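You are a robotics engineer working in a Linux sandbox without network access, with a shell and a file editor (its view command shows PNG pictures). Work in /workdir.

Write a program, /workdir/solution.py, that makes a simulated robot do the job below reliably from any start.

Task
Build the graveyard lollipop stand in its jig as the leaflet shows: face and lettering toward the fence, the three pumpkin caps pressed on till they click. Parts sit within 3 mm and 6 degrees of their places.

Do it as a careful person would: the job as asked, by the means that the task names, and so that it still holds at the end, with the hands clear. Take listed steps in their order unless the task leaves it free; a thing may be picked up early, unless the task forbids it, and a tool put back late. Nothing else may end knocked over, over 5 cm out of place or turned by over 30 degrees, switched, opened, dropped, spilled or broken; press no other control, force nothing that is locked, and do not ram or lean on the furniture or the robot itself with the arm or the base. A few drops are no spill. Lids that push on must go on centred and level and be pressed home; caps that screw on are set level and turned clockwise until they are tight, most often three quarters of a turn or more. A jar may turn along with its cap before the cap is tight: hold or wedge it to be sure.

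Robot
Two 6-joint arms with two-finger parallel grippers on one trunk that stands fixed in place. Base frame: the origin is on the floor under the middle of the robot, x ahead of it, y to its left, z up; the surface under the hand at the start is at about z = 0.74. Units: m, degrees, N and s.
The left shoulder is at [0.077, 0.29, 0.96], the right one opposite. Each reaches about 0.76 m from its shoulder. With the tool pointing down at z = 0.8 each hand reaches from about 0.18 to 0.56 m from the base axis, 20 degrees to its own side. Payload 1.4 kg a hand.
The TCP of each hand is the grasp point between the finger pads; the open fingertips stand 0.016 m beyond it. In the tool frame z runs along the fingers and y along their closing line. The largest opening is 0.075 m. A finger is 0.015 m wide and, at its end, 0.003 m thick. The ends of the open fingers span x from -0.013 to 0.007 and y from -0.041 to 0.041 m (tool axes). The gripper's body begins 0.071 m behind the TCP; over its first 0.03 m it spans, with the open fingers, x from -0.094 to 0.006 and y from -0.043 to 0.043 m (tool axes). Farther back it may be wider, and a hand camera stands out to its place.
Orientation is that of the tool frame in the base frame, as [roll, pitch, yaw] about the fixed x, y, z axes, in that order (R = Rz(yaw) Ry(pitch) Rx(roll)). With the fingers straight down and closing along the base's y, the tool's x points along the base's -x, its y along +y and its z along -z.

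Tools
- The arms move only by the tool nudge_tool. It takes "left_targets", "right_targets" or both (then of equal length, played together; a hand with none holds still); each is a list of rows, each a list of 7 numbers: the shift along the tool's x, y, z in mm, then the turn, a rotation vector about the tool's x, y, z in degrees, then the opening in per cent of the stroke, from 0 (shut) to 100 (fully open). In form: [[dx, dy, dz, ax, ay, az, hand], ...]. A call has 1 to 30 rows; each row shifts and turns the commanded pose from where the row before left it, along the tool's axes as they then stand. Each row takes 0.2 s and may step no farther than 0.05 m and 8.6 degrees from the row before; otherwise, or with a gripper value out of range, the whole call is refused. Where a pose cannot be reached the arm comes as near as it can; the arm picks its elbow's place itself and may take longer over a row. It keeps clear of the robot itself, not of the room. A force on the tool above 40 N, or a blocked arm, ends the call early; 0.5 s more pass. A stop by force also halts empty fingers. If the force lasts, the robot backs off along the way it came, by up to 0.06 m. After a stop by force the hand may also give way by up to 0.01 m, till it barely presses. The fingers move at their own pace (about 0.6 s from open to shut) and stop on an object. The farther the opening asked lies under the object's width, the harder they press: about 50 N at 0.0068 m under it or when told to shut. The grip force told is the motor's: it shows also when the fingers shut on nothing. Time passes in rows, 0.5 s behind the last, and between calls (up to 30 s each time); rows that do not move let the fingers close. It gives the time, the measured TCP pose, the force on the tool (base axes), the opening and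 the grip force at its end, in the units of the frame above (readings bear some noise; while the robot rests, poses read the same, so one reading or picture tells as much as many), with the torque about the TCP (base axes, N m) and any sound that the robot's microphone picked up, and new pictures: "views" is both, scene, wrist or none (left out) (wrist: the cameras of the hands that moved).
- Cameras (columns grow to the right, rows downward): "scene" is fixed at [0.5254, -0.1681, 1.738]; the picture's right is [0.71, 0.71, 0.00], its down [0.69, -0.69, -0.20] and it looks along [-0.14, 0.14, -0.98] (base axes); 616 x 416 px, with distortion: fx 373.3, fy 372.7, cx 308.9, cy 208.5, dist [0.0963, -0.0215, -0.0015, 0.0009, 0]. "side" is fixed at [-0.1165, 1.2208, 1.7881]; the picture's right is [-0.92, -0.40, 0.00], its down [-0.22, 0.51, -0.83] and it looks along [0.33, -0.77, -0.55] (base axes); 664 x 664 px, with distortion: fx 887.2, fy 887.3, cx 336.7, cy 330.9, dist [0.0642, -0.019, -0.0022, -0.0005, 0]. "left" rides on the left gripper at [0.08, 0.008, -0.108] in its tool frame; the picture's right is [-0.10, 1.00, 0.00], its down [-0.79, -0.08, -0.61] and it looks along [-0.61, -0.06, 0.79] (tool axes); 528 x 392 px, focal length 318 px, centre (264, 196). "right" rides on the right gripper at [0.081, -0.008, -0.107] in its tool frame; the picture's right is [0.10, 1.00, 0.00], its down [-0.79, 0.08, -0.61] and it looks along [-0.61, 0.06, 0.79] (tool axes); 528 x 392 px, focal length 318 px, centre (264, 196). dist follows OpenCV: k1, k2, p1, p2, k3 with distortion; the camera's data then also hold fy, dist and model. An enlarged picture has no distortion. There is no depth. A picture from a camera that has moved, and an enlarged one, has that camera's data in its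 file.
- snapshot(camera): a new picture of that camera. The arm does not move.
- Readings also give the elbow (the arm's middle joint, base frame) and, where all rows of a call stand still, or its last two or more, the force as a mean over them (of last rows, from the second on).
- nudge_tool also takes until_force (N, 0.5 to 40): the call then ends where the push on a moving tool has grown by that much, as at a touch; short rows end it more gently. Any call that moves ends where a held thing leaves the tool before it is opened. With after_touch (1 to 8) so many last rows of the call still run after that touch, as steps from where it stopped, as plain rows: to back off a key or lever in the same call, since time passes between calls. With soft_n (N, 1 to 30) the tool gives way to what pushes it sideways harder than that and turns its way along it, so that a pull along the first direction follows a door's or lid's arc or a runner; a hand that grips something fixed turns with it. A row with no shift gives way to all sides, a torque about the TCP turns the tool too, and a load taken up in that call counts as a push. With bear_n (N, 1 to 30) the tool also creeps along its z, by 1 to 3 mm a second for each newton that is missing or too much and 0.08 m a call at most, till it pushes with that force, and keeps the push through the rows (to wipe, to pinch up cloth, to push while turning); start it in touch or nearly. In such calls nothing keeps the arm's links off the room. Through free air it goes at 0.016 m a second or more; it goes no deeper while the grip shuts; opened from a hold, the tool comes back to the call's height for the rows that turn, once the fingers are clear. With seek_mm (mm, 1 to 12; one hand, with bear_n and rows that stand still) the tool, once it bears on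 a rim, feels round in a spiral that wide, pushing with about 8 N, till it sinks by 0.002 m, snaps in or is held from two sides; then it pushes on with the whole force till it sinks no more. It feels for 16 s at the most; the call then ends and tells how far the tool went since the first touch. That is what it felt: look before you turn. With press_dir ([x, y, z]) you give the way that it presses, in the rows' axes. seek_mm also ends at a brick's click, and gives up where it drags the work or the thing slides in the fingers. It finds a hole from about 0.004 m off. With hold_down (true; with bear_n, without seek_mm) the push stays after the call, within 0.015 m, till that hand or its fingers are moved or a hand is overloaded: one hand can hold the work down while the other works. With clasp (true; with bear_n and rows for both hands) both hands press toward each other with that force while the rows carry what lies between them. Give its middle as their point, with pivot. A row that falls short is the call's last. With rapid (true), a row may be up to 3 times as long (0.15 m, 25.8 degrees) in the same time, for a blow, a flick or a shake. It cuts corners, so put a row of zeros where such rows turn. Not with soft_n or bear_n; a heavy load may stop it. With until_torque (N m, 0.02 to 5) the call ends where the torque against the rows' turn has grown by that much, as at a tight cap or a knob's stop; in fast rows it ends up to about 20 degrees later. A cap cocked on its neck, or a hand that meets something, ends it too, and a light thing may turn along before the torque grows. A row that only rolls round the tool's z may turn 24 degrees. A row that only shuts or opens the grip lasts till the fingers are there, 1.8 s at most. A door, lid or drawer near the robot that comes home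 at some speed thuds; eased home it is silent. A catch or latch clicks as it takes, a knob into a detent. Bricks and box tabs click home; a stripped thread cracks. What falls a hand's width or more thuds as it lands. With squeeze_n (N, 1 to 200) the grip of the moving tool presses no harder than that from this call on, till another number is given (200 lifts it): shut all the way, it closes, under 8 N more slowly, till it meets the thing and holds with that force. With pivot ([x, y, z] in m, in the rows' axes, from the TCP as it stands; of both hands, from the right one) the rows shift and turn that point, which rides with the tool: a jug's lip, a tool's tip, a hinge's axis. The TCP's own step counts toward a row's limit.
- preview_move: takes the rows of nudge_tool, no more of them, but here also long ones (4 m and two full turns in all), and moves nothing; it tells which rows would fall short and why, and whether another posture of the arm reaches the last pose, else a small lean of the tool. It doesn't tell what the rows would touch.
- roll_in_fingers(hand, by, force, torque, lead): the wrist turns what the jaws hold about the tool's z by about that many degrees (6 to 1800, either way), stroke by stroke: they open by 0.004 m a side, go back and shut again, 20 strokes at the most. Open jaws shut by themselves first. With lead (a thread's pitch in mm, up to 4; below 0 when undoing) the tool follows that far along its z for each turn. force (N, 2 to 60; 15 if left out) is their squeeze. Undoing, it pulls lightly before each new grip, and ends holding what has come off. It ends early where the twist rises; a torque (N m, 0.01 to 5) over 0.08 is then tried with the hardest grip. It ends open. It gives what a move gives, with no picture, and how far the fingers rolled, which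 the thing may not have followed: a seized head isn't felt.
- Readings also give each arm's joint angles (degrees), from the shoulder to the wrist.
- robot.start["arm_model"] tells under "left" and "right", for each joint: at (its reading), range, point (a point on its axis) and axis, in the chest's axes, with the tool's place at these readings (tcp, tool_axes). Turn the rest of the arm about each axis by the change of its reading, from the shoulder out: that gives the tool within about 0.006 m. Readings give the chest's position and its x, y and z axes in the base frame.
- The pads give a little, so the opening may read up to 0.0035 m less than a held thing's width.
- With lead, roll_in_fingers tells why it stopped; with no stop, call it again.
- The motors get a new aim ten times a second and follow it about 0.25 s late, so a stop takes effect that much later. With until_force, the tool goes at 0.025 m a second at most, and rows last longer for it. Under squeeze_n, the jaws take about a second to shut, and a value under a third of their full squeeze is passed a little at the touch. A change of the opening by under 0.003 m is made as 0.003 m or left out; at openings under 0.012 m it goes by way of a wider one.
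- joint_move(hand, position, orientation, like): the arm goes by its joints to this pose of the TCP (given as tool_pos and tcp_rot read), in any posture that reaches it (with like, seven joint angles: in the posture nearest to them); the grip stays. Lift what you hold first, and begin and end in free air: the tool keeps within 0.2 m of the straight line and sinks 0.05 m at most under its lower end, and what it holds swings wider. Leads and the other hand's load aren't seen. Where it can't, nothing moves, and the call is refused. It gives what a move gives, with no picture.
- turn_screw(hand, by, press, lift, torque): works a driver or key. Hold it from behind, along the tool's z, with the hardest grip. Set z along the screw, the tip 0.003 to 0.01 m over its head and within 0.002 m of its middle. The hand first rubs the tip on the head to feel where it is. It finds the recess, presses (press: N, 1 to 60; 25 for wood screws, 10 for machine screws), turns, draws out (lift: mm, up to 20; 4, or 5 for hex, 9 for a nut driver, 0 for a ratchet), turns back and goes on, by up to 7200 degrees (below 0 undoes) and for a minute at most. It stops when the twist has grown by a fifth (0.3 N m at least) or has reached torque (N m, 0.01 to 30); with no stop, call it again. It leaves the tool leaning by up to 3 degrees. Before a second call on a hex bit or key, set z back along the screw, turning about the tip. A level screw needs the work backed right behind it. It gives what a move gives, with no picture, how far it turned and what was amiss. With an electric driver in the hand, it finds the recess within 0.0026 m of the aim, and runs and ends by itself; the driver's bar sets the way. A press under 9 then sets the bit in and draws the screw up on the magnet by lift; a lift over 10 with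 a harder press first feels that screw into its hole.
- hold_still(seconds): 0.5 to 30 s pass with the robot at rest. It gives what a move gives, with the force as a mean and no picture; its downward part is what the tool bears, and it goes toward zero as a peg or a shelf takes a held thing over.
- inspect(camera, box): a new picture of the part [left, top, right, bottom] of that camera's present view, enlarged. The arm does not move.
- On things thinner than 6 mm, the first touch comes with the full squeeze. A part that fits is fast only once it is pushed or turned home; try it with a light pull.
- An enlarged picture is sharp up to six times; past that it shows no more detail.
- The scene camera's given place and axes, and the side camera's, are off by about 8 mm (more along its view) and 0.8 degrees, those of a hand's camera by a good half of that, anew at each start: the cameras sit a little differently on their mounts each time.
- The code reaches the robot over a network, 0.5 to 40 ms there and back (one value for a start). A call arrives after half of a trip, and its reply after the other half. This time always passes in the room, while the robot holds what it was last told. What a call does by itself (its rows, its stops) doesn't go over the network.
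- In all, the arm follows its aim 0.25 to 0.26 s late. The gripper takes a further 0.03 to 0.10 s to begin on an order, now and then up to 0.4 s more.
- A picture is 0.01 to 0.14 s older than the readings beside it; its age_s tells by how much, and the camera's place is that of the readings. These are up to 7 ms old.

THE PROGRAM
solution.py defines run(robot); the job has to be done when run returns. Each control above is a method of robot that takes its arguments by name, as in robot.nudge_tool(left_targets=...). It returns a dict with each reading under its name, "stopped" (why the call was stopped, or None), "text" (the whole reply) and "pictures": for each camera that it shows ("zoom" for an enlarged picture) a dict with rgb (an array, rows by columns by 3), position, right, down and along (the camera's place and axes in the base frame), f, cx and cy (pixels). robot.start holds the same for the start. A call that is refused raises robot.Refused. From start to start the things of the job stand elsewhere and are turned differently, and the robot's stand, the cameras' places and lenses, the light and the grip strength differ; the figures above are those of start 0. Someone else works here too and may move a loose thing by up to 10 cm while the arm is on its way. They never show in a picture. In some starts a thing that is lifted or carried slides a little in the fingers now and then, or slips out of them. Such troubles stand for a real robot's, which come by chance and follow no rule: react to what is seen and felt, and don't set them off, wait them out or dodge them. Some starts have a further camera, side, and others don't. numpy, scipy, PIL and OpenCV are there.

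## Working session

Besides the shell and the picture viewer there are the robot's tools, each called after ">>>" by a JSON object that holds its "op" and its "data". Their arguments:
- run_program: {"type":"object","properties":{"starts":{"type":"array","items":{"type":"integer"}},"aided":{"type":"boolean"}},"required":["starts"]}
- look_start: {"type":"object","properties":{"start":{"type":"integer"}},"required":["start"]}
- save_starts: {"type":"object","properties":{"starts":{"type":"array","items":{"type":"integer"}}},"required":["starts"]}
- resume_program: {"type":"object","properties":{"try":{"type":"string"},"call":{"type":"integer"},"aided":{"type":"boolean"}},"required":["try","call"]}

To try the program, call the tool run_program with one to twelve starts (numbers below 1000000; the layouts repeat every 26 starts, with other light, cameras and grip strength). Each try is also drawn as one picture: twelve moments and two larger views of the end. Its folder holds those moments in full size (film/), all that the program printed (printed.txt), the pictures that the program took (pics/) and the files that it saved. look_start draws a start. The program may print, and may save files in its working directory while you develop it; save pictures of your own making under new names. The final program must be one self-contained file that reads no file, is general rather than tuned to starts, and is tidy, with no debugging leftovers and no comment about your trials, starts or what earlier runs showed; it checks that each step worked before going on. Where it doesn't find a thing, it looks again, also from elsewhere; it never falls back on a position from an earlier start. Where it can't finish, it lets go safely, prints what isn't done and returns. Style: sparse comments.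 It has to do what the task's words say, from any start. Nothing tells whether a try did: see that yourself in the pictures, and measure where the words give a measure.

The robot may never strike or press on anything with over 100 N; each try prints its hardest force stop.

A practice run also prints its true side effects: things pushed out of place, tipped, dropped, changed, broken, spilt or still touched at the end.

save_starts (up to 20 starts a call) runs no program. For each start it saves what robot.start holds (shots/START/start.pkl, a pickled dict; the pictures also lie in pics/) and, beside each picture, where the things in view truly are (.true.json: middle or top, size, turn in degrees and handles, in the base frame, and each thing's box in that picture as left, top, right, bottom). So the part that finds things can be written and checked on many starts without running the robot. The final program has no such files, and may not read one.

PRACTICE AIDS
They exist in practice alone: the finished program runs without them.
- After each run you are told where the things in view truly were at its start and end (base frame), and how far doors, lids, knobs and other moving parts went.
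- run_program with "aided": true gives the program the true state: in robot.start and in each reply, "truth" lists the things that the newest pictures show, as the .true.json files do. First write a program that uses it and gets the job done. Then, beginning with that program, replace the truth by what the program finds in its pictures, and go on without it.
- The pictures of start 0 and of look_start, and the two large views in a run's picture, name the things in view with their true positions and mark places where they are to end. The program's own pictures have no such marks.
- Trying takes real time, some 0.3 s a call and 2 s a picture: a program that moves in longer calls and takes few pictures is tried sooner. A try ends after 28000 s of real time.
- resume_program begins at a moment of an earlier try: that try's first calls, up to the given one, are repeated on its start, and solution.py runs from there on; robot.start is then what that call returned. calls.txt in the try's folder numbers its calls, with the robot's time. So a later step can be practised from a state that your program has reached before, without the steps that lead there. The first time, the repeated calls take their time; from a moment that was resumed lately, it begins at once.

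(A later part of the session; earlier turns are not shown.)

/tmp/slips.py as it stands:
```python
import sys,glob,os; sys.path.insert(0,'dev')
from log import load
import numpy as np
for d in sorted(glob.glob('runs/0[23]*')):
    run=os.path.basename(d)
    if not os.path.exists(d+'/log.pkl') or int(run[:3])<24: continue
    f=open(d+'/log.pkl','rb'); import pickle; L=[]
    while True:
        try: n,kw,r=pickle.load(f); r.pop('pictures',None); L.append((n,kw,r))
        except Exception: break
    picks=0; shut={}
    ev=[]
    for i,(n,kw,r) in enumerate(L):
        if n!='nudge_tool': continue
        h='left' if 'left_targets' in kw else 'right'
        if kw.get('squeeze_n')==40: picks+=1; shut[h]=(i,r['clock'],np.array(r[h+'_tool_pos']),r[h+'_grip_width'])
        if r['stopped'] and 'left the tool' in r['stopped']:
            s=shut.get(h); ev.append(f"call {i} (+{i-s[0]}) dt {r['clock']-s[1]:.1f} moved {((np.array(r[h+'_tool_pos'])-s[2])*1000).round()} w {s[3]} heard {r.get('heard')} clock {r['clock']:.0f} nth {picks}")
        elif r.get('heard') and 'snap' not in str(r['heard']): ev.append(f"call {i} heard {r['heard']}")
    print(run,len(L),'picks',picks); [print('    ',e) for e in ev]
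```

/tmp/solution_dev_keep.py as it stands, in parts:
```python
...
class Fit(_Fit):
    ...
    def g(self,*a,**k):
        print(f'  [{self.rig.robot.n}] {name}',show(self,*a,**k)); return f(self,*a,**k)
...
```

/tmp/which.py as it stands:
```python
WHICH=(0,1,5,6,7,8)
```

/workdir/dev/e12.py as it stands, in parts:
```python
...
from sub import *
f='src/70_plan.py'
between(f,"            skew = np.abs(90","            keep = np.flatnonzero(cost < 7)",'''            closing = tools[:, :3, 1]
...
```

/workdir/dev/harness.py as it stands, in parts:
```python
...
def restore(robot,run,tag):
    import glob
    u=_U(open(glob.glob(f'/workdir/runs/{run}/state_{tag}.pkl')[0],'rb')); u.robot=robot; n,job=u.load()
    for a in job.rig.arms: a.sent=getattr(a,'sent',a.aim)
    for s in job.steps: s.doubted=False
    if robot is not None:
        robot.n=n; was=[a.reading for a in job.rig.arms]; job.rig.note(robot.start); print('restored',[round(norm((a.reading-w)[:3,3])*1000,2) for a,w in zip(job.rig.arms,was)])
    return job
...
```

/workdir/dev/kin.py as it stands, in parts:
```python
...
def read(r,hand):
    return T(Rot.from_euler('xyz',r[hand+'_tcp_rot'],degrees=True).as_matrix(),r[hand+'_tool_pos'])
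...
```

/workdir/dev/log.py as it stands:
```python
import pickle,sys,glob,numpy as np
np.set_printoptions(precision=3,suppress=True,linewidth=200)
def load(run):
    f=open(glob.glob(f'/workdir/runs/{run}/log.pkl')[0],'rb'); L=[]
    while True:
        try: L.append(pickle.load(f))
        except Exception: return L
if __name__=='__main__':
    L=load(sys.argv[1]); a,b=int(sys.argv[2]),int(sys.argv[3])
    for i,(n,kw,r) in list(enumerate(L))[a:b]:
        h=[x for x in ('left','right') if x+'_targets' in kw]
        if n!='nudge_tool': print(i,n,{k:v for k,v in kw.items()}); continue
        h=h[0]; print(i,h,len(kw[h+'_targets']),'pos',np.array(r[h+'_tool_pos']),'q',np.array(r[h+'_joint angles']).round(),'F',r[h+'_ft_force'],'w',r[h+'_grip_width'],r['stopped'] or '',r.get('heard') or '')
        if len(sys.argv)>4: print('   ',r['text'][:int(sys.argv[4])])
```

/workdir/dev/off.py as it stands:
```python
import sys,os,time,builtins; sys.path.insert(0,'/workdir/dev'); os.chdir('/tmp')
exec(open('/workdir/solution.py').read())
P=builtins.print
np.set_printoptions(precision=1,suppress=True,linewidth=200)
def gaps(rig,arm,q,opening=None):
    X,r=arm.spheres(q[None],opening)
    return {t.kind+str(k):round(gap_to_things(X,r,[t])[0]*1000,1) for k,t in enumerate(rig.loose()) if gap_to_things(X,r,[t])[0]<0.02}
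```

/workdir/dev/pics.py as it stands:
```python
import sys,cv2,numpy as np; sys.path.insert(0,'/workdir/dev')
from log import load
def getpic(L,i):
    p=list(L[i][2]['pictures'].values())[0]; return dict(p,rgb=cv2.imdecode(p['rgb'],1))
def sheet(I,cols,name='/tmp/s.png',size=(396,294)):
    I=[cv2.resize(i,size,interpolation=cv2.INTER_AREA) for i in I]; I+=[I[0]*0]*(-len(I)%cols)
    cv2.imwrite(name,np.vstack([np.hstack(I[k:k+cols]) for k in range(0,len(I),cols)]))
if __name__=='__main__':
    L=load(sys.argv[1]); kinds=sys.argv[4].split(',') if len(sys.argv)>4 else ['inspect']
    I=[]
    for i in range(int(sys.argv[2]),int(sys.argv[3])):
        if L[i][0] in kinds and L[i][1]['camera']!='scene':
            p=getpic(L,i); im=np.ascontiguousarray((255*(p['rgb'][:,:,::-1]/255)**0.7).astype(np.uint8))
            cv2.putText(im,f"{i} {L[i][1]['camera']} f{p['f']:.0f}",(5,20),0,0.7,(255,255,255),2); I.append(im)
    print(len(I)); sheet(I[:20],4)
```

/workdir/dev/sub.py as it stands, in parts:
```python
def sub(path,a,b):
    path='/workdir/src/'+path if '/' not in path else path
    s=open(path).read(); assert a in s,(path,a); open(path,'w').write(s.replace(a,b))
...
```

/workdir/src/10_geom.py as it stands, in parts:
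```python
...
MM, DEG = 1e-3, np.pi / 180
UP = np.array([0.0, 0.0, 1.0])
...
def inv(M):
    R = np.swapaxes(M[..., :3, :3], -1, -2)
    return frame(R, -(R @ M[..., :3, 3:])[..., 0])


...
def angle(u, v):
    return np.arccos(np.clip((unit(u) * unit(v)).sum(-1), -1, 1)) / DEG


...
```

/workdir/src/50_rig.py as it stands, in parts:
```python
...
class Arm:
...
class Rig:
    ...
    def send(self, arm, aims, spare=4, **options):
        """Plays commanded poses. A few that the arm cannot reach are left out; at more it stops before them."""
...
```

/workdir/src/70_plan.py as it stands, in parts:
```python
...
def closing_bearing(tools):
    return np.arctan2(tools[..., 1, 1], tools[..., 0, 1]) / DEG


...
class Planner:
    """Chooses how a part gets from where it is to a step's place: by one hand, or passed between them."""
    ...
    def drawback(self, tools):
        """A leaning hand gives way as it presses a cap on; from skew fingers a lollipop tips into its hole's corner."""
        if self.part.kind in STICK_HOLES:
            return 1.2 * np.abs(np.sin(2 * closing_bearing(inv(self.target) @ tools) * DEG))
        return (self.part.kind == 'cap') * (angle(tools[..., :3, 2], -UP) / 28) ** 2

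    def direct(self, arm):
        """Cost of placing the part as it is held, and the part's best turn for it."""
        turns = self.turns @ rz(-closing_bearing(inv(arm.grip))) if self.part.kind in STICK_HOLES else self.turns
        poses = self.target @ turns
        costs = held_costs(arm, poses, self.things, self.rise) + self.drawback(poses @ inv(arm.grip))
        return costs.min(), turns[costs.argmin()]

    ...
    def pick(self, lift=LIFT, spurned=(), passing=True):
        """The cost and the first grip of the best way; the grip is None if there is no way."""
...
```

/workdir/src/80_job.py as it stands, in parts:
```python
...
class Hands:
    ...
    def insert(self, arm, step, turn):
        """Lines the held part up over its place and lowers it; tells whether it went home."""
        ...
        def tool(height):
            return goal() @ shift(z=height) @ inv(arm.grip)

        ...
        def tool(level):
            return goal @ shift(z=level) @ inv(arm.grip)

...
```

```bash
cd /workdir && python3 - <<'EOF'
exec(open('/workdir/dev/rep.py').read())
db=Planner.drawback
for run in ('032_start14','032_start30','032_start27','032_start33','032_start13'):
  for k in (3,4):
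    out=[]
    for on in (0,1):
        Planner.drawback=db if on else (lambda s,t: 0*t[...,0,0])
        job=restore(None,run,str(k)); rig=job.rig; st=job.steps[k]; part=[p for p in job.survey.parts if p.kind==st.kind][0]
        pl=Planner(rig,part,st); c,g=pl.pick()
        if not g: out.append('none'); continue
        g.arm.held,g.arm.grip,g.arm.span=part,inv(g.pose),g.width
        c2,turn=pl.direct(g.arm); tool=pl.target@turn@g.pose
        out.append(f"{c:.1f} {g.arm.hand} {c2:.1f} b{closing_bearing(inv(pl.target)@tool):.0f} t{angle(tool[:3,2],-UP):.0f} min {[round(float(v.min()),1) for v in pl.placing.values()]}")
    P(run,st.kind,' | '.join(out))
EOF
```

```text
032_start14 purple 7.2 left inf b0 t130 min [6.7, 2.3] | 8.5 left inf b0 t130 min [6.7, 3.3]
032_start14 red 3.5 right 0.3 b120 t70 min [1.7, 1.4] | 3.5 right 0.3 b90 t70 min [1.7, 1.7]
032_start30 purple 6.3 left inf b0 t110 min [5.8, 2.1] | 7.5 left inf b0 t80 min [6.8, 3.2]
032_start30 red 3.8 right 0.4 b105 t70 min [2.9, 2.0] | 4.4 right 0.7 b90 t70 min [2.9, 2.6]
032_start27 purple 5.5 right 0.4 b135 t70 min [1.1, 1.1] | 6.3 left inf b-0 t80 min [1.7, 1.1]
032_start27 red 4.0 left 0.4 b-0 t70 min [1.3, 1.3] | 4.0 left 0.4 b-0 t70 min [1.3, 1.3]
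032_start33 purple 7.8 left inf b-0 t40 min [1.5, 1.5] | 8.7 left inf b-0 t40 min [2.1, 1.6]
032_start33 red 4.3 right 0.6 b105 t70 min [1.9, 1.6] | 4.9 right 1.0 b90 t70 min [2.5, 1.6]
032_start13 purple 3.8 right 0.2 b135 t70 min [3.7, 2.1] | 5.0 right 0.8 b90 t70 min [4.3, 3.1]
032_start13 red 4.7 right 0.5 b135 t50 min [5.9, 2.5] | 5.9 right 1.1 b90 t50 min [6.9, 3.6]
```

```bash
cd /workdir && python3 - <<'EOF'
import sys; sys.path.insert(0,'dev')
from sub import sub
sub('src/70_plan.py',"@ tools) * DEG))\n","@ tools) * DEG)) - 0.5\n")
EOF
./build.sh dev/trace.py dev/slips.py /tmp/which.py dev/harness.py && python3 /tmp/smoke.py
```

```text
2855 solution.py
ok
```

>>> {"op": "run_program", "data": {"starts": [0,5,8,12,3,13]}}

```text
start 0: the program ran to its end; ended at 3648 s after 2211 calls; force stops 0; side effects: none; picture: runs/035_start0/film.png
truly, at the start (base frame, m): pegged tree half middle [0.513, -0.289, 0.816], turned -101.0 degrees; forked tree half middle [0.579, -0.302, 0.817], turned -101.0 degrees; round gravestone middle [0.368, -0.301, 0.782], turned -101.0 degrees; cross gravestone middle [0.436, -0.315, 0.788], turned -101.0 degrees; pointed gravestone middle [0.383, -0.223, 0.786], turned -101.0 degrees; plywood ghost middle [0.452, -0.236, 0.796], turned -101.0 degrees; fence post middle [0.65, 0.058, 0.768], turned 169.0 degrees; fence post middle [0.199, 0.049, 0.768], turned -145.0 degrees; fence post middle [0.6, 0.112, 0.768], turned 70.0 degrees; fence rail middle [0.33, -0.042, 0.756], turned -118.0 degrees; yellow ball lollipop middle [0.2, 0.219, 0.748], turned -161.0 degrees; purple ball lollipop middle [0.625, -0.036, 0.748], turned 20.0 degrees; red ball lollipop middle [0.361, 0.11, 0.748], turned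 -96.0 degrees; pumpkin cap middle [0.404, 0.293, 0.771], turned -95.0 degrees; pumpkin cap middle [0.468, 0.288, 0.771], turned -95.0 degrees; pumpkin cap middle [0.533, 0.282, 0.771], turned -95.0 degrees
truly, at the end (base frame, m): pegged tree half middle [0.521, -0.125, 0.824], turned -90.0 degrees; forked tree half middle [0.647, -0.242, 0.759], turned -56.0 degrees; round gravestone middle [0.241, -0.217, 0.744], turned 141.0 degrees; cross gravestone middle [0.509, 0.054, 0.788], turned -75.0 degrees; pointed gravestone middle [0.378, -0.252, 0.782], turned -56.0 degrees; plywood ghost middle [0.603, -0.044, 0.75], turned -8.0 degrees; fence post middle [0.65, 0.058, 0.768], turned 169.0 degrees; fence post middle [0.199, 0.049, 0.768], turned -145.0 degrees; fence post middle [0.6, 0.112, 0.768], turned 70.0 degrees; fence rail middle [0.33, -0.042, 0.756], turned -118.0 degrees; yellow ball lollipop middle [0.2, 0.219, 0.748], turned -161.0 degrees; purple ball lollipop middle [0.637, -0.032, 0.749], turned 6.0 degrees; red ball lollipop middle [0.361, 0.11, 0.748], turned -96.0 degrees; pumpkin cap middle [0.404, 0.293, 0.771], turned -95.0 degrees; pumpkin cap middle [0.468, 0.288, 0.771], turned -95.0 degrees; pumpkin cap middle [0.533, 0.282, 0.771], turned -95.0 degrees
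no way to take the forked
no way to take the forked
no way to take the forked
no way to take the forked
no way to take the forked
no way to take the forked
no way to take the forked
Not d: step 1 forked
Not d: step 5 ghost
Not d: step 6 round
Not d: step 7 pointed
Not d: step 8 cross
calls 2211 real 3805 in calls 2680

start 5: the program ran to its end; ended at 4710 s after 3050 calls; force stops 0; side effects: none; picture: runs/035_start5/film.png
truly, at the start (base frame, m): pegged tree half middle [0.557, -0.302, 0.816], turned -84.0 degrees; forked tree half middle [0.625, -0.295, 0.817], turned -84.0 degrees; round gravestone middle [0.422, -0.356, 0.782], turned -84.0 degrees; cross gravestone middle [0.492, -0.349, 0.788], turned -84.0 degrees; pointed gravestone middle [0.414, -0.276, 0.786], turned -84.0 degrees; plywood ghost middle [0.484, -0.269, 0.796], turned -84.0 degrees; fence post middle [0.359, 0.128, 0.768], turned 43.0 degrees; fence post middle [0.628, 0.232, 0.768], turned -83.0 degrees; fence post middle [0.433, 0.118, 0.768], turned 118.0 degrees; fence rail middle [0.435, -0.046, 0.756], turned -86.0 degrees; yellow ball lollipop middle [0.34, 0.069, 0.748], turned -101.0 degrees; purple ball lollipop middle [0.701, 0.196, 0.748], turned 148.0 degrees; red ball lollipop middle [0.323, -0.127, 0.748], turned 114.0 degrees; pumpkin cap middle [0.429, 0.274, 0.771], turned -90.0 degrees; pumpkin cap middle [0.494, 0.274, 0.771], turned -90.0 degrees; pumpkin cap middle [0.559, 0.274, 0.771], turned -90.0 degrees
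truly, at the end (base frame, m): pegged tree half middle [0.251, -0.024, 0.744], turned 124.0 degrees; forked tree half middle [0.61, -0.225, 0.764], turned -35.0 degrees; round gravestone middle [0.46, -0.418, 0.755], turned 33.0 degrees; cross gravestone middle [0.536, -0.375, 0.77], turned 93.0 degrees; pointed gravestone middle [0.457, -0.089, 0.761], turned 3.0 degrees; plywood ghost middle [0.681, -0.162, 0.744], turned 46.0 degrees; fence post middle [0.359, 0.128, 0.768], turned 43.0 degrees; fence post middle [0.628, 0.232, 0.768], turned -83.0 degrees; fence post middle [0.433, 0.118, 0.768], turned 118.0 degrees; fence rail middle [0.434, -0.047, 0.756], turned -87.0 degrees; yellow ball lollipop middle [0.34, 0.069, 0.748], turned -101.0 degrees; purple ball lollipop middle [0.701, 0.196, 0.748], turned 148.0 degrees; red ball lollipop middle [0.323, -0.127, 0.748], turned 114.0 degrees; pumpkin cap middle [0.429, 0.274, 0.771], turned -90.0 degrees; pumpkin cap middle [0.494, 0.274, 0.771], turned -90.0 degrees; pumpkin cap middle [0.559, 0.274, 0.771], turned -90.0 degrees
no proper hold of the forked
no proper hold of the forked
the forked does not go in
the forked does not go in
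the forked does not go in
the forked does not go in
the forked does not go in
Not d: step 1 forked
Not d: step 5 ghost
Not d: step 6 round
Not d: step 7 pointed
Not d: step 8 cross
calls 3050 real 4421 in calls 3566

start 8: the program ran to its end; ended at 3147 s after 1994 calls; force stops 0; side effects: gy tree low is still touched; picture: runs/035_start8/film.png
truly, at the start (base frame, m): pegged tree half middle [0.551, -0.314, 0.816], turned -100.0 degrees; forked tree half middle [0.618, -0.326, 0.817], turned -100.0 degrees; round gravestone middle [0.406, -0.329, 0.782], turned -100.0 degrees; cross gravestone middle [0.475, -0.341, 0.788], turned -100.0 degrees; pointed gravestone middle [0.42, -0.25, 0.786], turned -100.0 degrees; plywood ghost middle [0.489, -0.262, 0.796], turned -100.0 degrees; fence post middle [0.323, -0.031, 0.768], turned 158.0 degrees; fence post middle [0.372, 0.045, 0.768], turned -68.0 degrees; fence post middle [0.46, 0.081, 0.768], turned 7.0 degrees; fence rail middle [0.443, -0.063, 0.756], turned -73.0 degrees; yellow ball lollipop middle [0.321, 0.185, 0.748], turned 66.0 degrees; purple ball lollipop middle [0.717, -0.001, 0.748], turned 161.0 degrees; red ball lollipop middle [0.716, 0.126, 0.748], turned -172.0 degrees; pumpkin cap middle [0.479, 0.274, 0.771], turned -90.0 degrees; pumpkin cap middle [0.544, 0.274, 0.771], turned -90.0 degrees; pumpkin cap middle [0.609, 0.274, 0.771], turned -90.0 degrees
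truly, at the end (base frame, m): pegged tree half middle [0.463, 0.059, 0.985], turned 176.0 degrees; forked tree half middle [0.51, 0.098, 0.764], turned -40.0 degrees; round gravestone middle [0.406, -0.329, 0.782], turned -100.0 degrees; cross gravestone middle [0.475, -0.341, 0.788], turned -100.0 degrees; pointed gravestone middle [0.42, -0.25, 0.786], turned -100.0 degrees; plywood ghost middle [0.489, -0.262, 0.796], turned -100.0 degrees; fence post middle [0.323, -0.031, 0.768], turned 158.0 degrees; fence post middle [0.372, 0.045, 0.768], turned -68.0 degrees; fence post middle [0.46, 0.081, 0.768], turned 7.0 degrees; fence rail middle [0.443, -0.063, 0.756], turned -73.0 degrees; yellow ball lollipop middle [0.321, 0.185, 0.748], turned 66.0 degrees; purple ball lollipop middle [0.717, -0.001, 0.748], turned 161.0 degrees; red ball lollipop middle [0.716, 0.126, 0.748], turned -172.0 degrees; pumpkin cap middle [0.479, 0.274, 0.771], turned -90.0 degrees; pumpkin cap middle [0.544, 0.274, 0.771], turned -90.0 degrees; pumpkin cap middle [0.609, 0.274, 0.771], turned -90.0 degrees
the forked does not go in
the forked does not go in
the forked does not go in
the forked does not go in
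the forked does not go in
the arm fell short
the arm fell short
Not d: step 1 forked
Traceback r(), step) and self.check(step)
           ~~~~~~~~~~^^^^^^^^^^^^^^^^^^^^^
  File "solution.py", line 2577, in place
    planner = Planner(self.rig, step.part, step)
  File "solution.py", line 1790, in __init__
    self.turns = rz(PINCHES[part.kind][1])
                            ^^^^^^^^^
AttributeError: 'NoneType' object has no attribute 'kind'

calls 1994 real 3539 in calls 3059

start 12: the program ran to its end; ended at 2770 s after 1760 calls; force stops 0; side effects: gy tree low is still touched; picture: runs/035_start12/film.png
truly, at the start (base frame, m): pegged tree half middle [0.52, -0.308, 0.816], turned -107.0 degrees; forked tree half middle [0.585, -0.328, 0.817], turned -107.0 degrees; round gravestone middle [0.374, -0.306, 0.782], turned -107.0 degrees; cross gravestone middle [0.441, -0.326, 0.788], turned -107.0 degrees; pointed gravestone middle [0.397, -0.229, 0.786], turned -107.0 degrees; plywood ghost middle [0.464, -0.249, 0.796], turned -107.0 degrees; fence post middle [0.612, 0.254, 0.768], turned 77.0 degrees; fence post middle [0.366, 0.062, 0.768], turned -165.0 degrees; fence post middle [0.377, 0.11, 0.768], turned 175.0 degrees; fence rail middle [0.434, -0.04, 0.756], turned -87.0 degrees; yellow ball lollipop middle [0.331, -0.05, 0.748], turned -161.0 degrees; purple ball lollipop middle [0.336, 0.269, 0.748], turned 150.0 degrees; red ball lollipop middle [0.305, 0.156, 0.748], turned 130.0 degrees; pumpkin cap middle [0.429, 0.274, 0.771], turned -90.0 degrees; pumpkin cap middle [0.494, 0.274, 0.771], turned -90.0 degrees; pumpkin cap middle [0.559, 0.274, 0.771], turned -90.0 degrees
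truly, at the end (base frame, m): pegged tree half middle [0.571, -0.124, 0.956], turned 180.0 degrees; forked tree half middle [0.569, -0.188, 0.796], turned -107.0 degrees; round gravestone middle [0.374, -0.306, 0.782], turned -107.0 degrees; cross gravestone middle [0.441, -0.326, 0.788], turned -107.0 degrees; pointed gravestone middle [0.397, -0.229, 0.786], turned -107.0 degrees; plywood ghost middle [0.464, -0.249, 0.796], turned -107.0 degrees; fence post middle [0.612, 0.254, 0.768], turned 77.0 degrees; fence post middle [0.366, 0.062, 0.768], turned -165.0 degrees; fence post middle [0.377, 0.11, 0.768], turned 175.0 degrees; fence rail middle [0.434, -0.04, 0.756], turned -87.0 degrees; yellow ball lollipop middle [0.331, -0.05, 0.748], turned -161.0 degrees; purple ball lollipop middle [0.336, 0.269, 0.748], turned 150.0 degrees; red ball lollipop middle [0.305, 0.156, 0.748], turned 130.0 degrees; pumpkin cap middle [0.429, 0.274, 0.771], turned -90.0 degrees; pumpkin cap middle [0.494, 0.274, 0.771], turned -90.0 degrees; pumpkin cap middle [0.559, 0.274, 0.771], turned -90.0 degrees
the forked is not where it seemed to be
the forked is not where it seemed to be
the forked does not go in
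the forked does not go in
the forked does not go in
the forked does not go in
the forked does not go in
Not d: step 1 forked
Traceback r(), step) and self.check(step)
           ~~~~~~~~~~^^^^^^^^^^^^^^^^^^^^^
  File "solution.py", line 2577, in place
    planner = Planner(self.rig, step.part, step)
  File "solution.py", line 1790, in __init__
    self.turns = rz(PINCHES[part.kind][1])
                            ^^^^^^^^^
AttributeError: 'NoneType' object has no attribute 'kind'

calls 1760 real 2985 in calls 2607

start 3: the program ran to its end; ended at 2425 s after 1388 calls; force stops 0; side effects: none; picture: runs/035_start3/film.png
truly, at the start (base frame, m): pegged tree half middle [0.56, -0.38, 0.816], turned -88.0 degrees; forked tree half middle [0.628, -0.378, 0.817], turned -88.0 degrees; round gravestone middle [0.421, -0.423, 0.782], turned -88.0 degrees; cross gravestone middle [0.491, -0.422, 0.788], turned -88.0 degrees; pointed gravestone middle [0.419, -0.344, 0.786], turned -88.0 degrees; plywood ghost middle [0.489, -0.342, 0.796], turned -88.0 degrees; fence post middle [0.263, 0.248, 0.768], turned -112.0 degrees; fence post middle [0.733, 0.091, 0.768], turned -108.0 degrees; fence post middle [0.712, 0.194, 0.768], turned 66.0 degrees; fence rail middle [0.436, -0.118, 0.756], turned -89.0 degrees; yellow ball lollipop middle [0.389, -0.044, 0.748], turned -42.0 degrees; purple ball lollipop middle [0.308, -0.171, 0.748], turned -94.0 degrees; red ball lollipop middle [0.363, -0.102, 0.748], turned 108.0 degrees; pumpkin cap middle [0.391, 0.209, 0.771], turned -88.0 degrees; pumpkin cap middle [0.455, 0.211, 0.771], turned -88.0 degrees; pumpkin cap middle [0.52, 0.213, 0.771], turned -88.0 degrees
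truly, at the end (base frame, m): pegged tree half middle [0.62, -0.333, 0.769], turned -139.0 degrees; forked tree half middle [0.685, -0.368, 0.817], turned -89.0 degrees; round gravestone middle [0.561, -0.264, 0.752], turned 133.0 degrees; cross gravestone middle [0.61, -0.234, 0.76], turned -72.0 degrees; pointed gravestone middle [0.549, -0.103, 0.794], turned -90.0 degrees; plywood ghost middle [0.635, -0.275, 0.758], turned -130.0 degrees; fence post middle [0.263, 0.248, 0.768], turned -112.0 degrees; fence post middle [0.733, 0.091, 0.768], turned -108.0 degrees; fence post middle [0.712, 0.194, 0.768], turned 66.0 degrees; fence rail middle [0.436, -0.118, 0.756], turned -89.0 degrees; yellow ball lollipop middle [0.389, -0.044, 0.748], turned -42.0 degrees; purple ball lollipop middle [0.308, -0.171, 0.748], turned -94.0 degrees; red ball lollipop middle [0.363, -0.102, 0.748], turned 108.0 degrees; pumpkin cap middle [0.391, 0.209, 0.771], turned -88.0 degrees; pumpkin cap middle [0.455, 0.211, 0.771], turned -88.0 degrees; pumpkin cap middle [0.52, 0.213, 0.771], turned -88.0 degrees
the pegged is not where it seemed to be
the pegged is nowhere to be seen
the pegged is not where it seemed to be
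the pegged is not where it seemed to be
the pegged is not where it seemed to be
the pegged is not where it seemed to be
the pegged is not where it seemed to be
Not d: step 0 pegged
Not d: step 1 forked
Not d: step 5 ghost
Not d: step 6 round
Not d: step 8 cross
calls 1388 real 2522 in calls 1551

start 13: the program ran to its end; ended at 2523 s after 1535 calls; force stops 0; side effects: none; picture: runs/035_start13/film.png
truly, at the start (base frame, m): pegged tree half middle [0.546, -0.364, 0.816], turned -97.0 degrees; forked tree half middle [0.614, -0.372, 0.817], turned -97.0 degrees; round gravestone middle [0.402, -0.386, 0.782], turned -97.0 degrees; cross gravestone middle [0.472, -0.395, 0.788], turned -97.0 degrees; pointed gravestone middle [0.412, -0.307, 0.786], turned -97.0 degrees; plywood ghost middle [0.481, -0.315, 0.796], turned -97.0 degrees; fence post middle [0.431, 0.029, 0.768], turned -167.0 degrees; fence post middle [0.44, 0.157, 0.768], turned 84.0 degrees; fence post middle [0.728, 0.194, 0.768], turned -150.0 degrees; fence rail middle [0.473, -0.085, 0.756], turned -90.0 degrees; yellow ball lollipop middle [0.301, 0.052, 0.748], turned 134.0 degrees; purple ball lollipop middle [0.718, -0.052, 0.752], turned 50.0 degrees; red ball lollipop middle [0.382, -0.087, 0.748], turned -110.0 degrees; pumpkin cap middle [0.524, 0.214, 0.771], turned -90.0 degrees; pumpkin cap middle [0.589, 0.214, 0.771], turned -90.0 degrees; pumpkin cap middle [0.654, 0.214, 0.771], turned -90.0 degrees
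truly, at the end (base frame, m): pegged tree half middle [0.634, -0.302, 0.765], turned -168.0 degrees; forked tree half middle [0.648, -0.439, 0.761], turned -171.0 degrees; round gravestone middle [0.6, 0.013, 0.79], turned -90.0 degrees; cross gravestone middle [0.577, -0.293, 0.772], turned -94.0 degrees; pointed gravestone middle [0.489, -0.23, 0.744], turned -62.0 degrees; plywood ghost middle [0.652, -0.104, 0.804], turned -90.0 degrees; fence post middle [0.431, 0.029, 0.768], turned -167.0 degrees; fence post middle [0.44, 0.157, 0.768], turned 84.0 degrees; fence post middle [0.728, 0.194, 0.768], turned -150.0 degrees; fence rail middle [0.473, -0.085, 0.756], turned -90.0 degrees; yellow ball lollipop middle [0.301, 0.052, 0.748], turned 134.0 degrees; purple ball lollipop middle [0.718, -0.052, 0.752], turned 50.0 degrees; red ball lollipop middle [0.382, -0.087, 0.748], turned -110.0 degrees; pumpkin cap middle [0.524, 0.214, 0.771], turned -90.0 degrees; pumpkin cap middle [0.589, 0.214, 0.771], turned -90.0 degrees; pumpkin cap middle [0.654, 0.214, 0.771], turned -90.0 degrees
the pegged is not where it seemed to be
the pegged is not where it seemed to be
no way to take the pegged
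no way to take the pegged
no way to take the pegged
no way to take the pegged
no way to take the pegged
Not d: step 0 pegged
Not d: step 1 forked
Not d: step 7 pointed
Not d: step 8 cross
calls 1535 real 2504 in calls 1619
```

```bash
cd /workdir
grep -H "left the tool\|slipped out" runs/02[89]*/trace.txt runs/03[0-2]*/trace.txt | cut -c1-140; for s in 0 5 8 12 3 13; do echo "== $s"; grep -E "STEP|INJECT|OK step|Not d|^[a-z]|examine|rough|pick|hand_over|insert|set_down|seek" runs/035_start$s/trace.txt | sed -E 's/^ +//; s/ +/ /g' | awk '{k=$0; sub(/^\[[0-9]+\] /,"",k); if (!(k in seen) || k ~ /STEP/) print; seen[k]=1}' | cut -c1-70 | tr '\n' '|' | cut -c1-2600; echo; done
```

```text
runs/030_start1/trace.txt:cap: the left arm was stopped: stopped in row 5 (left hand): the held thing left the tool; the commanded pose is n
runs/030_start1/trace.txt:cap: the right arm was stopped: stopped in row 15 (right hand): the held thing left the tool; the commanded pose i
runs/030_start1/trace.txt:cap: the left arm was stopped: stopped in row 3 (left hand): the held thing left the tool; the commanded pose is n
runs/031_start0/trace.txt:yellow: the right arm was stopped: stopped in row 8 (right hand): the held thing left the tool; the commanded pose
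runs/031_start2/trace.txt:yellow: the left arm was stopped: stopped in row 3 (left hand): the held thing left the tool; the commanded pose i
runs/031_start2/trace.txt:purple: the right arm was stopped: stopped in row 4 (right hand): the held thing left the tool; the commanded pose
runs/031_start2/trace.txt:red: the right arm was stopped: stopped in row 2 (right hand): the held thing left the tool; the commanded pose is
runs/031_start4/trace.txt:yellow: the left arm was stopped: stopped in row 2 (left hand): the held thing left the tool; the commanded pose i
runs/031_start4/trace.txt:red: the red has slipped out
runs/031_start7/trace.txt:purple: the left arm was stopped: stopped in row 1 (left hand): the held thing left the tool; the commanded pose i
runs/031_start7/trace.txt:red: the red has slipped out
runs/032_start14/trace.txt:rail: the right arm was stopped: stopped in row 5 (right hand): the held thing left the tool; the commanded pose 
runs/032_start28/trace.txt:yellow: the right arm was stopped: stopped in row 7 (right hand): the held thing left the tool; the commanded pos
runs/032_start28/trace.txt:purple: the right arm was stopped: stopped in row 3 (right hand): the held thing left the tool; the commanded pos
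== 0
STEP 0 pegged|[138] examine pegged [ 11. -254. 26.] tilt 0|[150] pick right pegged w9 play 14 tilt 20 at [ 0. 26. 103.]|[166] insert right tilt 20 at [ 0. 26. 104.]|INJECT pegged at [ 21. -193. 94.] tilt 1|[185] examine pegged [ 21. -192. 41.] tilt 0|[198] pick right pegged w9 play 14 tilt 30 at [ 0. 3. 31.]|[220] insert right tilt 30 at [-0. 2. 30.]|OK step 0 pegged|STEP 1 forked|[293] examine forked [ 78. -267. 67.] tilt 0|[306] pick right forked w58 play 14 tilt 60 at [ 4. -0. 118.]|[324] insert right tilt 60 at [ 4. -0. 117.]|INJECT forked at [ 31. -115. 247.] tilt 8|[345] examine forked [ 162. -197. -15.] tilt 99|rough (0.014,) inf|rough (0.009, 0.0005) inf|rough (0.006, -0.0015) inf|rough (0.006, -0.0035) inf|no way to take the forked|[371] examine forked [ 162. -198. -13.] tilt 100|[420] examine forked [ 162. -198. -12.] tilt 100|[445] examine forked [ 162. -197. -13.] tilt 100|[470] examine forked [ 162. -199. -13.] tilt 100|Not d: step 1 forked|STEP 5 ghost|[519] examine ghost [ -49. -202. 32.] tilt 0|[529] pick right ghost w37 play 14 tilt 31 at [ 0. 0. 71.]|[545] insert right tilt 30 at [ 0. -0. 70.]|INJECT ghost at [ 61. -91. 106.] tilt 6|[564] examine ghost [ 76. -76. 27.] tilt 1|the ghost is not where it seemed to be|[589] examine ghost [76. 36. 27.] tilt 1|[614] examine ghost [ 94. -4. -11.] tilt 85|no way to take the ghost|[639] examine ghost [ 96. -5. -12.] tilt 87|[662] examine ghost [ 95. -5. -10.] tilt 87|[687] examine ghost [ 96. -6. -10.] tilt 87|[712] examine ghost [95. -6. -9.] tilt 87|Not d: step 5 ghost|STEP 6 round|[737] examine round [-132. -267. 22.] tilt 0|[749] pick right round w44 play 14 tilt 40 at [ 3. -0. 20.]|[767] insert right tilt 40 at [ 4. -0. 20.]|INJECT round at [-17. 85. 140.] tilt 6|[790] examine round [ 77. -82. 17.] tilt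 0|the round is not where it seemed to be|[815] examine round [-19. 166. 17.] tilt 3|[836] examine round [ 202. -112. 17.] tilt 1|no way to take the round|[861] examine round [178. -94. 16.] tilt 9|[911] seek |[950] examine round [-112. -159. 36.] tilt 0|[979] examine round [ 77. -126. 17.] tilt 0|[989] pick right round w9 play 14 tilt 51 at [ 0. 4. 45.]|the round is not where it was|Not d: step 6 round|STEP 7 pointed|[1007] examine pointed [-116. -188. 22.] tilt 0|[1019] pick left pointed w9 play 14 tilt 50 at [ 0. -4. 49.]|[1041] insert left tilt 50 at [ 0. -4. 49.]|INJECT pointed at [-115. -162. 67.] tilt 0|[1062] examine pointed [ 77. -82. 17.] tilt 1|[1075] pick right pointed w9 play 14 tilt 52 at [ 0. 0. 52.]|the pointed is not where it was|the pointed is not where it seemed to be|[1119]

== 5
STEP 0 pegged|[137] examine pegged [ 6. -267. 26.] tilt 0|[147] pick right pegged w9 play 14 tilt 40 at [ -0. -27. 104.]|[175] insert right tilt 40 at [ -0. -27. 105.]|INJECT pegged at [ 1. -91. 97.] tilt 20|OK step 0 pegged|STEP 1 forked|[228] examine forked [ 74. -260. 68.] tilt 0|[239] pick right forked w58 play 14 tilt 40 at [ 3. -0. 116.]|[255] hand_over to left w9 tilt 140 at [ 0. -6. 29.] gap 72.9|INJECT forked at [ -2. -222. 115.] tilt 12|[274] examine forked [ 90. -195. -4.] tilt 91|[288] pick right forked w58 play 14 tilt 30 at [ 0. 0. 120.]|no proper hold of the forked|[325] examine forked [ 83. -185. -4.] tilt 91|[338] pick right forked w58 play 14 tilt 30 at [ 4. -0. 122.]|[373] examine forked [ 20. -90. 90.] tilt 0|[386] pick left forked w58 play 14 tilt 90 at [ -5. 0. 120.]|[409] insert left tilt 90 at [ -5. 0. 117.]|the forked does not go in|[708] insert left tilt 94 at [ -6. -2. 115.]|[1004] hand_over to right w9 tilt 90 at [ -0. -14. 25.] gap 50.0|[1042] hand_over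 to left w9 tilt 70 at [ -0. -28. 70.] gap 30.5|[1079] insert left tilt 70 at [ -0. -29. 71.]|[1369] insert left tilt 75 at [ 0. -29. 72.]|[1640] insert left tilt 76 at [ 0. -29. 72.]|Not d: step 1 forked|[1941] set_down left|STEP 5 ghost|[1972] examine ghost [ -66. -234. 32.] tilt 0|[1984] pick left ghost w9 play 14 tilt 71 at [ 0. -5. 73.]|[2016] insert left tilt 70 at [ 0. -5. 73.]|INJECT ghost at [ 66. -117. 259.] tilt 44|[2041] examine ghost [ 210. -129. 27.] tilt 1|rough (0.014,) inf|rough (0.009, 0.0005) inf|rough (0.006, -0.0015) inf|rough (0.006, -0.0035) inf|no way to take the ghost|[2066] examine ghost [ 211. -129. 27.] tilt 1|the ghost is not where it seemed to be|[2091] examine ghost [ 132. -130. -24.] tilt 91|[2116] examine ghost [ 134. -126. -23.] tilt 91|[2139] examine ghost [ 134. -128. -23.] tilt 90|[2164] examine ghost [ 134. -125. -23.] tilt 91|[2188] examine ghost [ 134. -126. -23.] tilt 90|Not d: step 5 ghost|STEP 6 round|[2211] examine round [-127. -321. 21.] tilt 0|[2223] pick right round w44 play 14 tilt 50 at [ 4. -0. 21.]|[2239] insert right tilt 50 at [ 3. -0. 21.]|INJECT round at [ 13. -303. 210.] tilt 20|[2258] examine round [ -83. -395. -23.] tilt 90|no way to take the round|[2278] examine round [ -85. -391. -18.] tilt 105|[2299] examine round [ -85. -390. -16.] tilt 105|[2320] examine round [ -85. -389. -15.] tilt 105|[2340] examine round [ -85. -390. -14.] tilt 105|[2359] examine round [ -85. -389. -14.] tilt 105|Not d: step 6 round|STEP 7 pointed|[2400] examine pointed [-135. -241. 22.] tilt 0|[2411] pick left pointed w9 play 14 tilt 60 at [ 0.

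== 8
STEP 0 pegged|[135] examine pegged [ -51. -278. 26.] tilt 0|[147] pick right pegged w58 play 14 tilt 60 at [ 4. -0. 118.]|[165] insert right tilt 60 at [ 4. -0. 118.]|INJECT pegged at [ -10. -219. 85.] tilt 1|[183] examine pegged [ -9. -219. 42.] tilt 0|[196] pick right pegged w58 play 14 tilt 60 at [ -4. 0. 118.]|[216] insert right tilt 60 at [ -4. 0. 116.]|OK step 0 pegged|STEP 1 forked|[270] examine forked [ 16. -290. 68.] tilt 0|[283] pick right forked w58 play 14 tilt 40 at [ 3. -0. 116.]|[301] hand_over to left w9 tilt 130 at [ 0. -13. 28.] gap 69.9|INJECT forked at [-113. 80. 193.] tilt 61|[321] examine forked [ 20. -90. 90.] tilt 0|[334] pick left forked w58 play 14 tilt 90 at [ 5. -0. 120.]|[365] hand_over to right w9 tilt 70 at [ 0. -37. 73.] gap 3.6|[401] insert right tilt 70 at [ 0. -37. 73.]|the forked does not go in|[687] insert right tilt 70 at [ -0. -37. 74.]|[944] insert right tilt 70 at [ -0. -38. 74.]|[1926] insert right tilt 69 at [ -1. -38. 74.]|the arm fell short|Not d: step 1 forked|[1937] set_down right|STEP 5 ghost|calls 1994 real 3539 in calls 3059|

== 12
STEP 0 pegged|[139] examine pegged [ -32. -274. 26.] tilt 0|[151] pick right pegged w58 play 14 tilt 60 at [ 4. -0. 118.]|[171] insert right tilt 60 at [ 4. -0. 117.]|INJECT pegged at [ 1. -175. 90.] tilt 1|[190] examine pegged [ 1. -173. 22.] tilt 0|[219] insert right tilt 60 at [ 5. -0. 117.]|OK step 0 pegged|STEP 1 forked|[274] examine forked [ 33. -293. 68.] tilt 0|[287] pick right forked w58 play 14 tilt 40 at [ 3. -0. 116.]|[303] hand_over to left w9 tilt 80 at [ 0. 28. 71.] gap 4.7|INJECT forked at [ -14. -203. 94.] tilt 7|[322] examine forked [ 20. -90. 90.] tilt 0|the forked is not where it seemed to be|[345] examine forked [ -4. -150. 62.] tilt 1|[364] examine forked [ 2. -123.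 90.] tilt 1|[375] pick left forked w58 play 14 tilt 90 at [ 5. -0. 120.]|[397] insert left tilt 90 at [ 5. -0. 122.]|the forked does not go in|[670] insert left tilt 94 at [ 5. 0. 121.]|[944] hand_over to right w9 tilt 80 at [ 0. -28. 71.] gap 5.1|[974] insert right tilt 80 at [ 0. -28. 71.]|[1236] insert right tilt 80 at [ -0. -27. 72.]|[1491] insert right tilt 80 at [ -0. -27. 73.]|Not d: step 1 forked|[1751] set_down right|STEP 5 ghost|calls 1760 real 2985 in calls 2607|

== 3
STEP 0 pegged|[137] examine pegged [ 8. -294. 27.] tilt 0|[149] pick right pegged w9 play 14 tilt 30 at [-0. -3. 31.]|[168] insert right tilt 30 at [-0. -3. 31.]|INJECT pegged at [ -18. -295. 119.] tilt 38|[187] seek |[197] examine pegged [ 168. -347. 22.] tilt 0|the pegged is not where it seemed to be|the pegged is nowhere to be seen|[317] examine pegged [ 20. -90. 35.] tilt 0|[342] examine pegged [221. 171. 22.] tilt 0|[375] examine pegged [ 59. -123. 50.] tilt 0|[412] examine pegged [ 65. -264. 41.] tilt 1|[439] examine pegged [ 70. -279. 42.] tilt 1|Not d: step 0 pegged|STEP 1 forked|Not d: step 1 forked|STEP 5 ghost|[460] examine ghost [ -62. -256. 32.] tilt 0|[470] pick right ghost w36 play 14 tilt 60 at [ 4. -0. 64.]|[490] insert right tilt 60 at [ 4. -0. 65.]|INJECT ghost at [ 25. -151. 90.] tilt 3|[509] examine ghost [161. 118. 27.] tilt 1|the ghost is not where it seemed to be|[538] examine ghost [142. -75. 27.] tilt 1|[605] examine ghost [143. 81. -23.] tilt 90|rough (0.014,) inf|rough (0.009, 0.0005) inf|rough (0.006, -0.0015) inf|rough (0.006, -0.0035) inf|no way to take the ghost|[634] examine ghost [154. 82. -21.] tilt 90|[659] examine ghost [156. 79. -20.] tilt 90|[684] examine ghost [156. 79. -20.] tilt 89|[709] examine ghost [156. 80. -20.] tilt 91|Not d: step 5 ghost|STEP 6 round|[734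] examine round [-128. -339. 21.] tilt 0|[746] pick right round w44 play 14 tilt 60 at [ 4. -0. 22.]|[766] insert right tilt 60 at [ 4. -0. 21.]|INJECT round at [ -57. -285. 107.] tilt 1|[785] examine round [ 168. -139. 17.] tilt 1|the round is not where it seemed to be|[811] examine round [ 170. -285. 17.] tilt 0|no way to take the round|[854] examine round [ 172. -285. 16.] tilt 6|[878] examine round [ 171. -285. 17.] tilt 0|[935] examine round [ 78. -89. 17.] tilt 2|[947] pick right round w44 play 14 tilt 50 at [-3. 0. 29.]|the round is not where it was|Not d: step 6 round|STEP 7 pointed|[961] examine pointed [-131. -259. 22.] tilt 0|[971] pick right pointed w44 play 14 tilt 50 at [ 4. -0. 22.]|[985] insert right tilt 50 at [ 4. -0. 22.]|INJECT pointed at [-110. -245. 56.] tilt 1|OK step 7 pointed|STEP 8 cross|[1064] examine cross [ -59. -336. 40.] tilt 0|[1075] pick right cross w44 play 14 tilt 60 at [ 4. -0. 47.]|no proper hold of the cross|[1105] examine cross [ -61. -339. 43.] tilt 0|[1116] pick right cross w44 play 14 tilt 40 at [ 3. -0. 45.]|[1146] examine cross [ -59. -339. 42.] tilt 0|[1191] examine cross [ -61. -339. 42.] tilt 1|[1266] insert right tilt 61 at [10. -0. 53.]|INJECT cross at [ 55. -196. 136.] tilt 14|[1287] examine cross [158. 119

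== 13
STEP 0 pegged|[136] examine pegged [ -55. -278. 27.] tilt 0|[148] pick right pegged w58 play 14 tilt 60 at [ 4. -0. 118.]|[164] insert right tilt 60 at [ 4. -0. 117.]|INJECT pegged at [ 4. -140. 93.] tilt 0|[184] seek |[272] examine pegged [-177. 138. 22.] tilt 0|the pegged is not where it seemed to be|[302] examine pegged [ 92. -412. -23.] tilt 90|[341] examine pegged [ 45. -325. -7.] tilt 94|rough (0.014,) inf|rough (0.009, 0.0005) inf|rough (0.006, -0.0015) inf|rough (0.006, -0.0035) inf|no way to take the pegged|[367] examine pegged [ 42. -321. -2.] tilt 95|[393] examine pegged [ 42. -320. -2.] tilt 95|[419] examine pegged [ 41. -320. -3.] tilt 95|Not d: step 0 pegged|STEP 1 forked|Not d: step 1 forked|STEP 5 ghost|[469] examine ghost [-119. -230. 32.] tilt 0|[481] pick right ghost w36 play 14 tilt 60 at [ 4. -0. 64.]|[499] insert right tilt 60 at [ 4. -0. 64.]|INJECT ghost at [ -22. -154. 81.] tilt 1|[525] examine ghost [ -69. -189. -10.] tilt 76|[537] pick right ghost w43 play 14 tilt 18 at [ 3. -0. 17.]|[555] hand_over to left w37 tilt 70 at [ 5. -0. 69.] gap 25.3|[591] insert left tilt 70 at [ 5. -1. 68.]|OK step 5 ghost|STEP 6 round|[750] examine round [-197. -302. 22.] tilt 0|[762] pick right round w44 play 14 tilt 40 at [ 3. -0. 20.]|[780] insert right tilt 40 at [ 2. 0. 19.]|INJECT round at [ -23. -138. 95.] tilt 2|[806] examine round [ -80. -175. -24.] tilt 90|rough (0.009, 0.0005) 1.4|[818] pick right round w44 play 9 tilt 13 at [ 0. 0. 24.]|[849] hand_over to left w9 tilt 60 at [ 0. -4. 46.] gap 12.7|[886] insert left tilt 60 at [ 0. -4. 46.]|OK step 6 round|STEP 7 pointed|[969] examine pointed [-187. -222. 22.] tilt 0|[981] pick right pointed w44 play 14 tilt 50 at [ 4. -0. 22.]|[999] insert right tilt 50 at [ 4. -0. 22.]|INJECT pointed at [ -45. -159.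 107.] tilt 9|[1024] examine pointed [-108. -145. -24.] tilt 90|no way to take the pointed|[1046] examine pointed [-109. -144. -23.] tilt 90|[1068] examine pointed [-109. -145. -23.] tilt 90|[1088] examine pointed [-109. -145. -24.] tilt 90|[1128] examine pointed [-109. -144. -24.] tilt 90|[1150] examine pointed [-108. -144. -24.] tilt 90|Not d: step 7 pointed|STEP 8 cross|[1171] examine cross [-128. -310. 41.] tilt 0|[1183] pick right cross w44 play 14 tilt 50 at [ 4. -0. 46.]|[1201] insert right tilt 50 at [ 4. -0. 46.]|INJECT cross at [ -23. -149. 70.] tilt 1|[1248] examine cross [ 51. -36. 64.] tilt 1|no way to take the cross|[1283] examine cross [ 76. -92. 36.] tilt 3|the cross is not where it seemed to be|[1312] examine cross [-133. -72. 36.] tilt 1|[1323] pick right cross w44 play 14 
```

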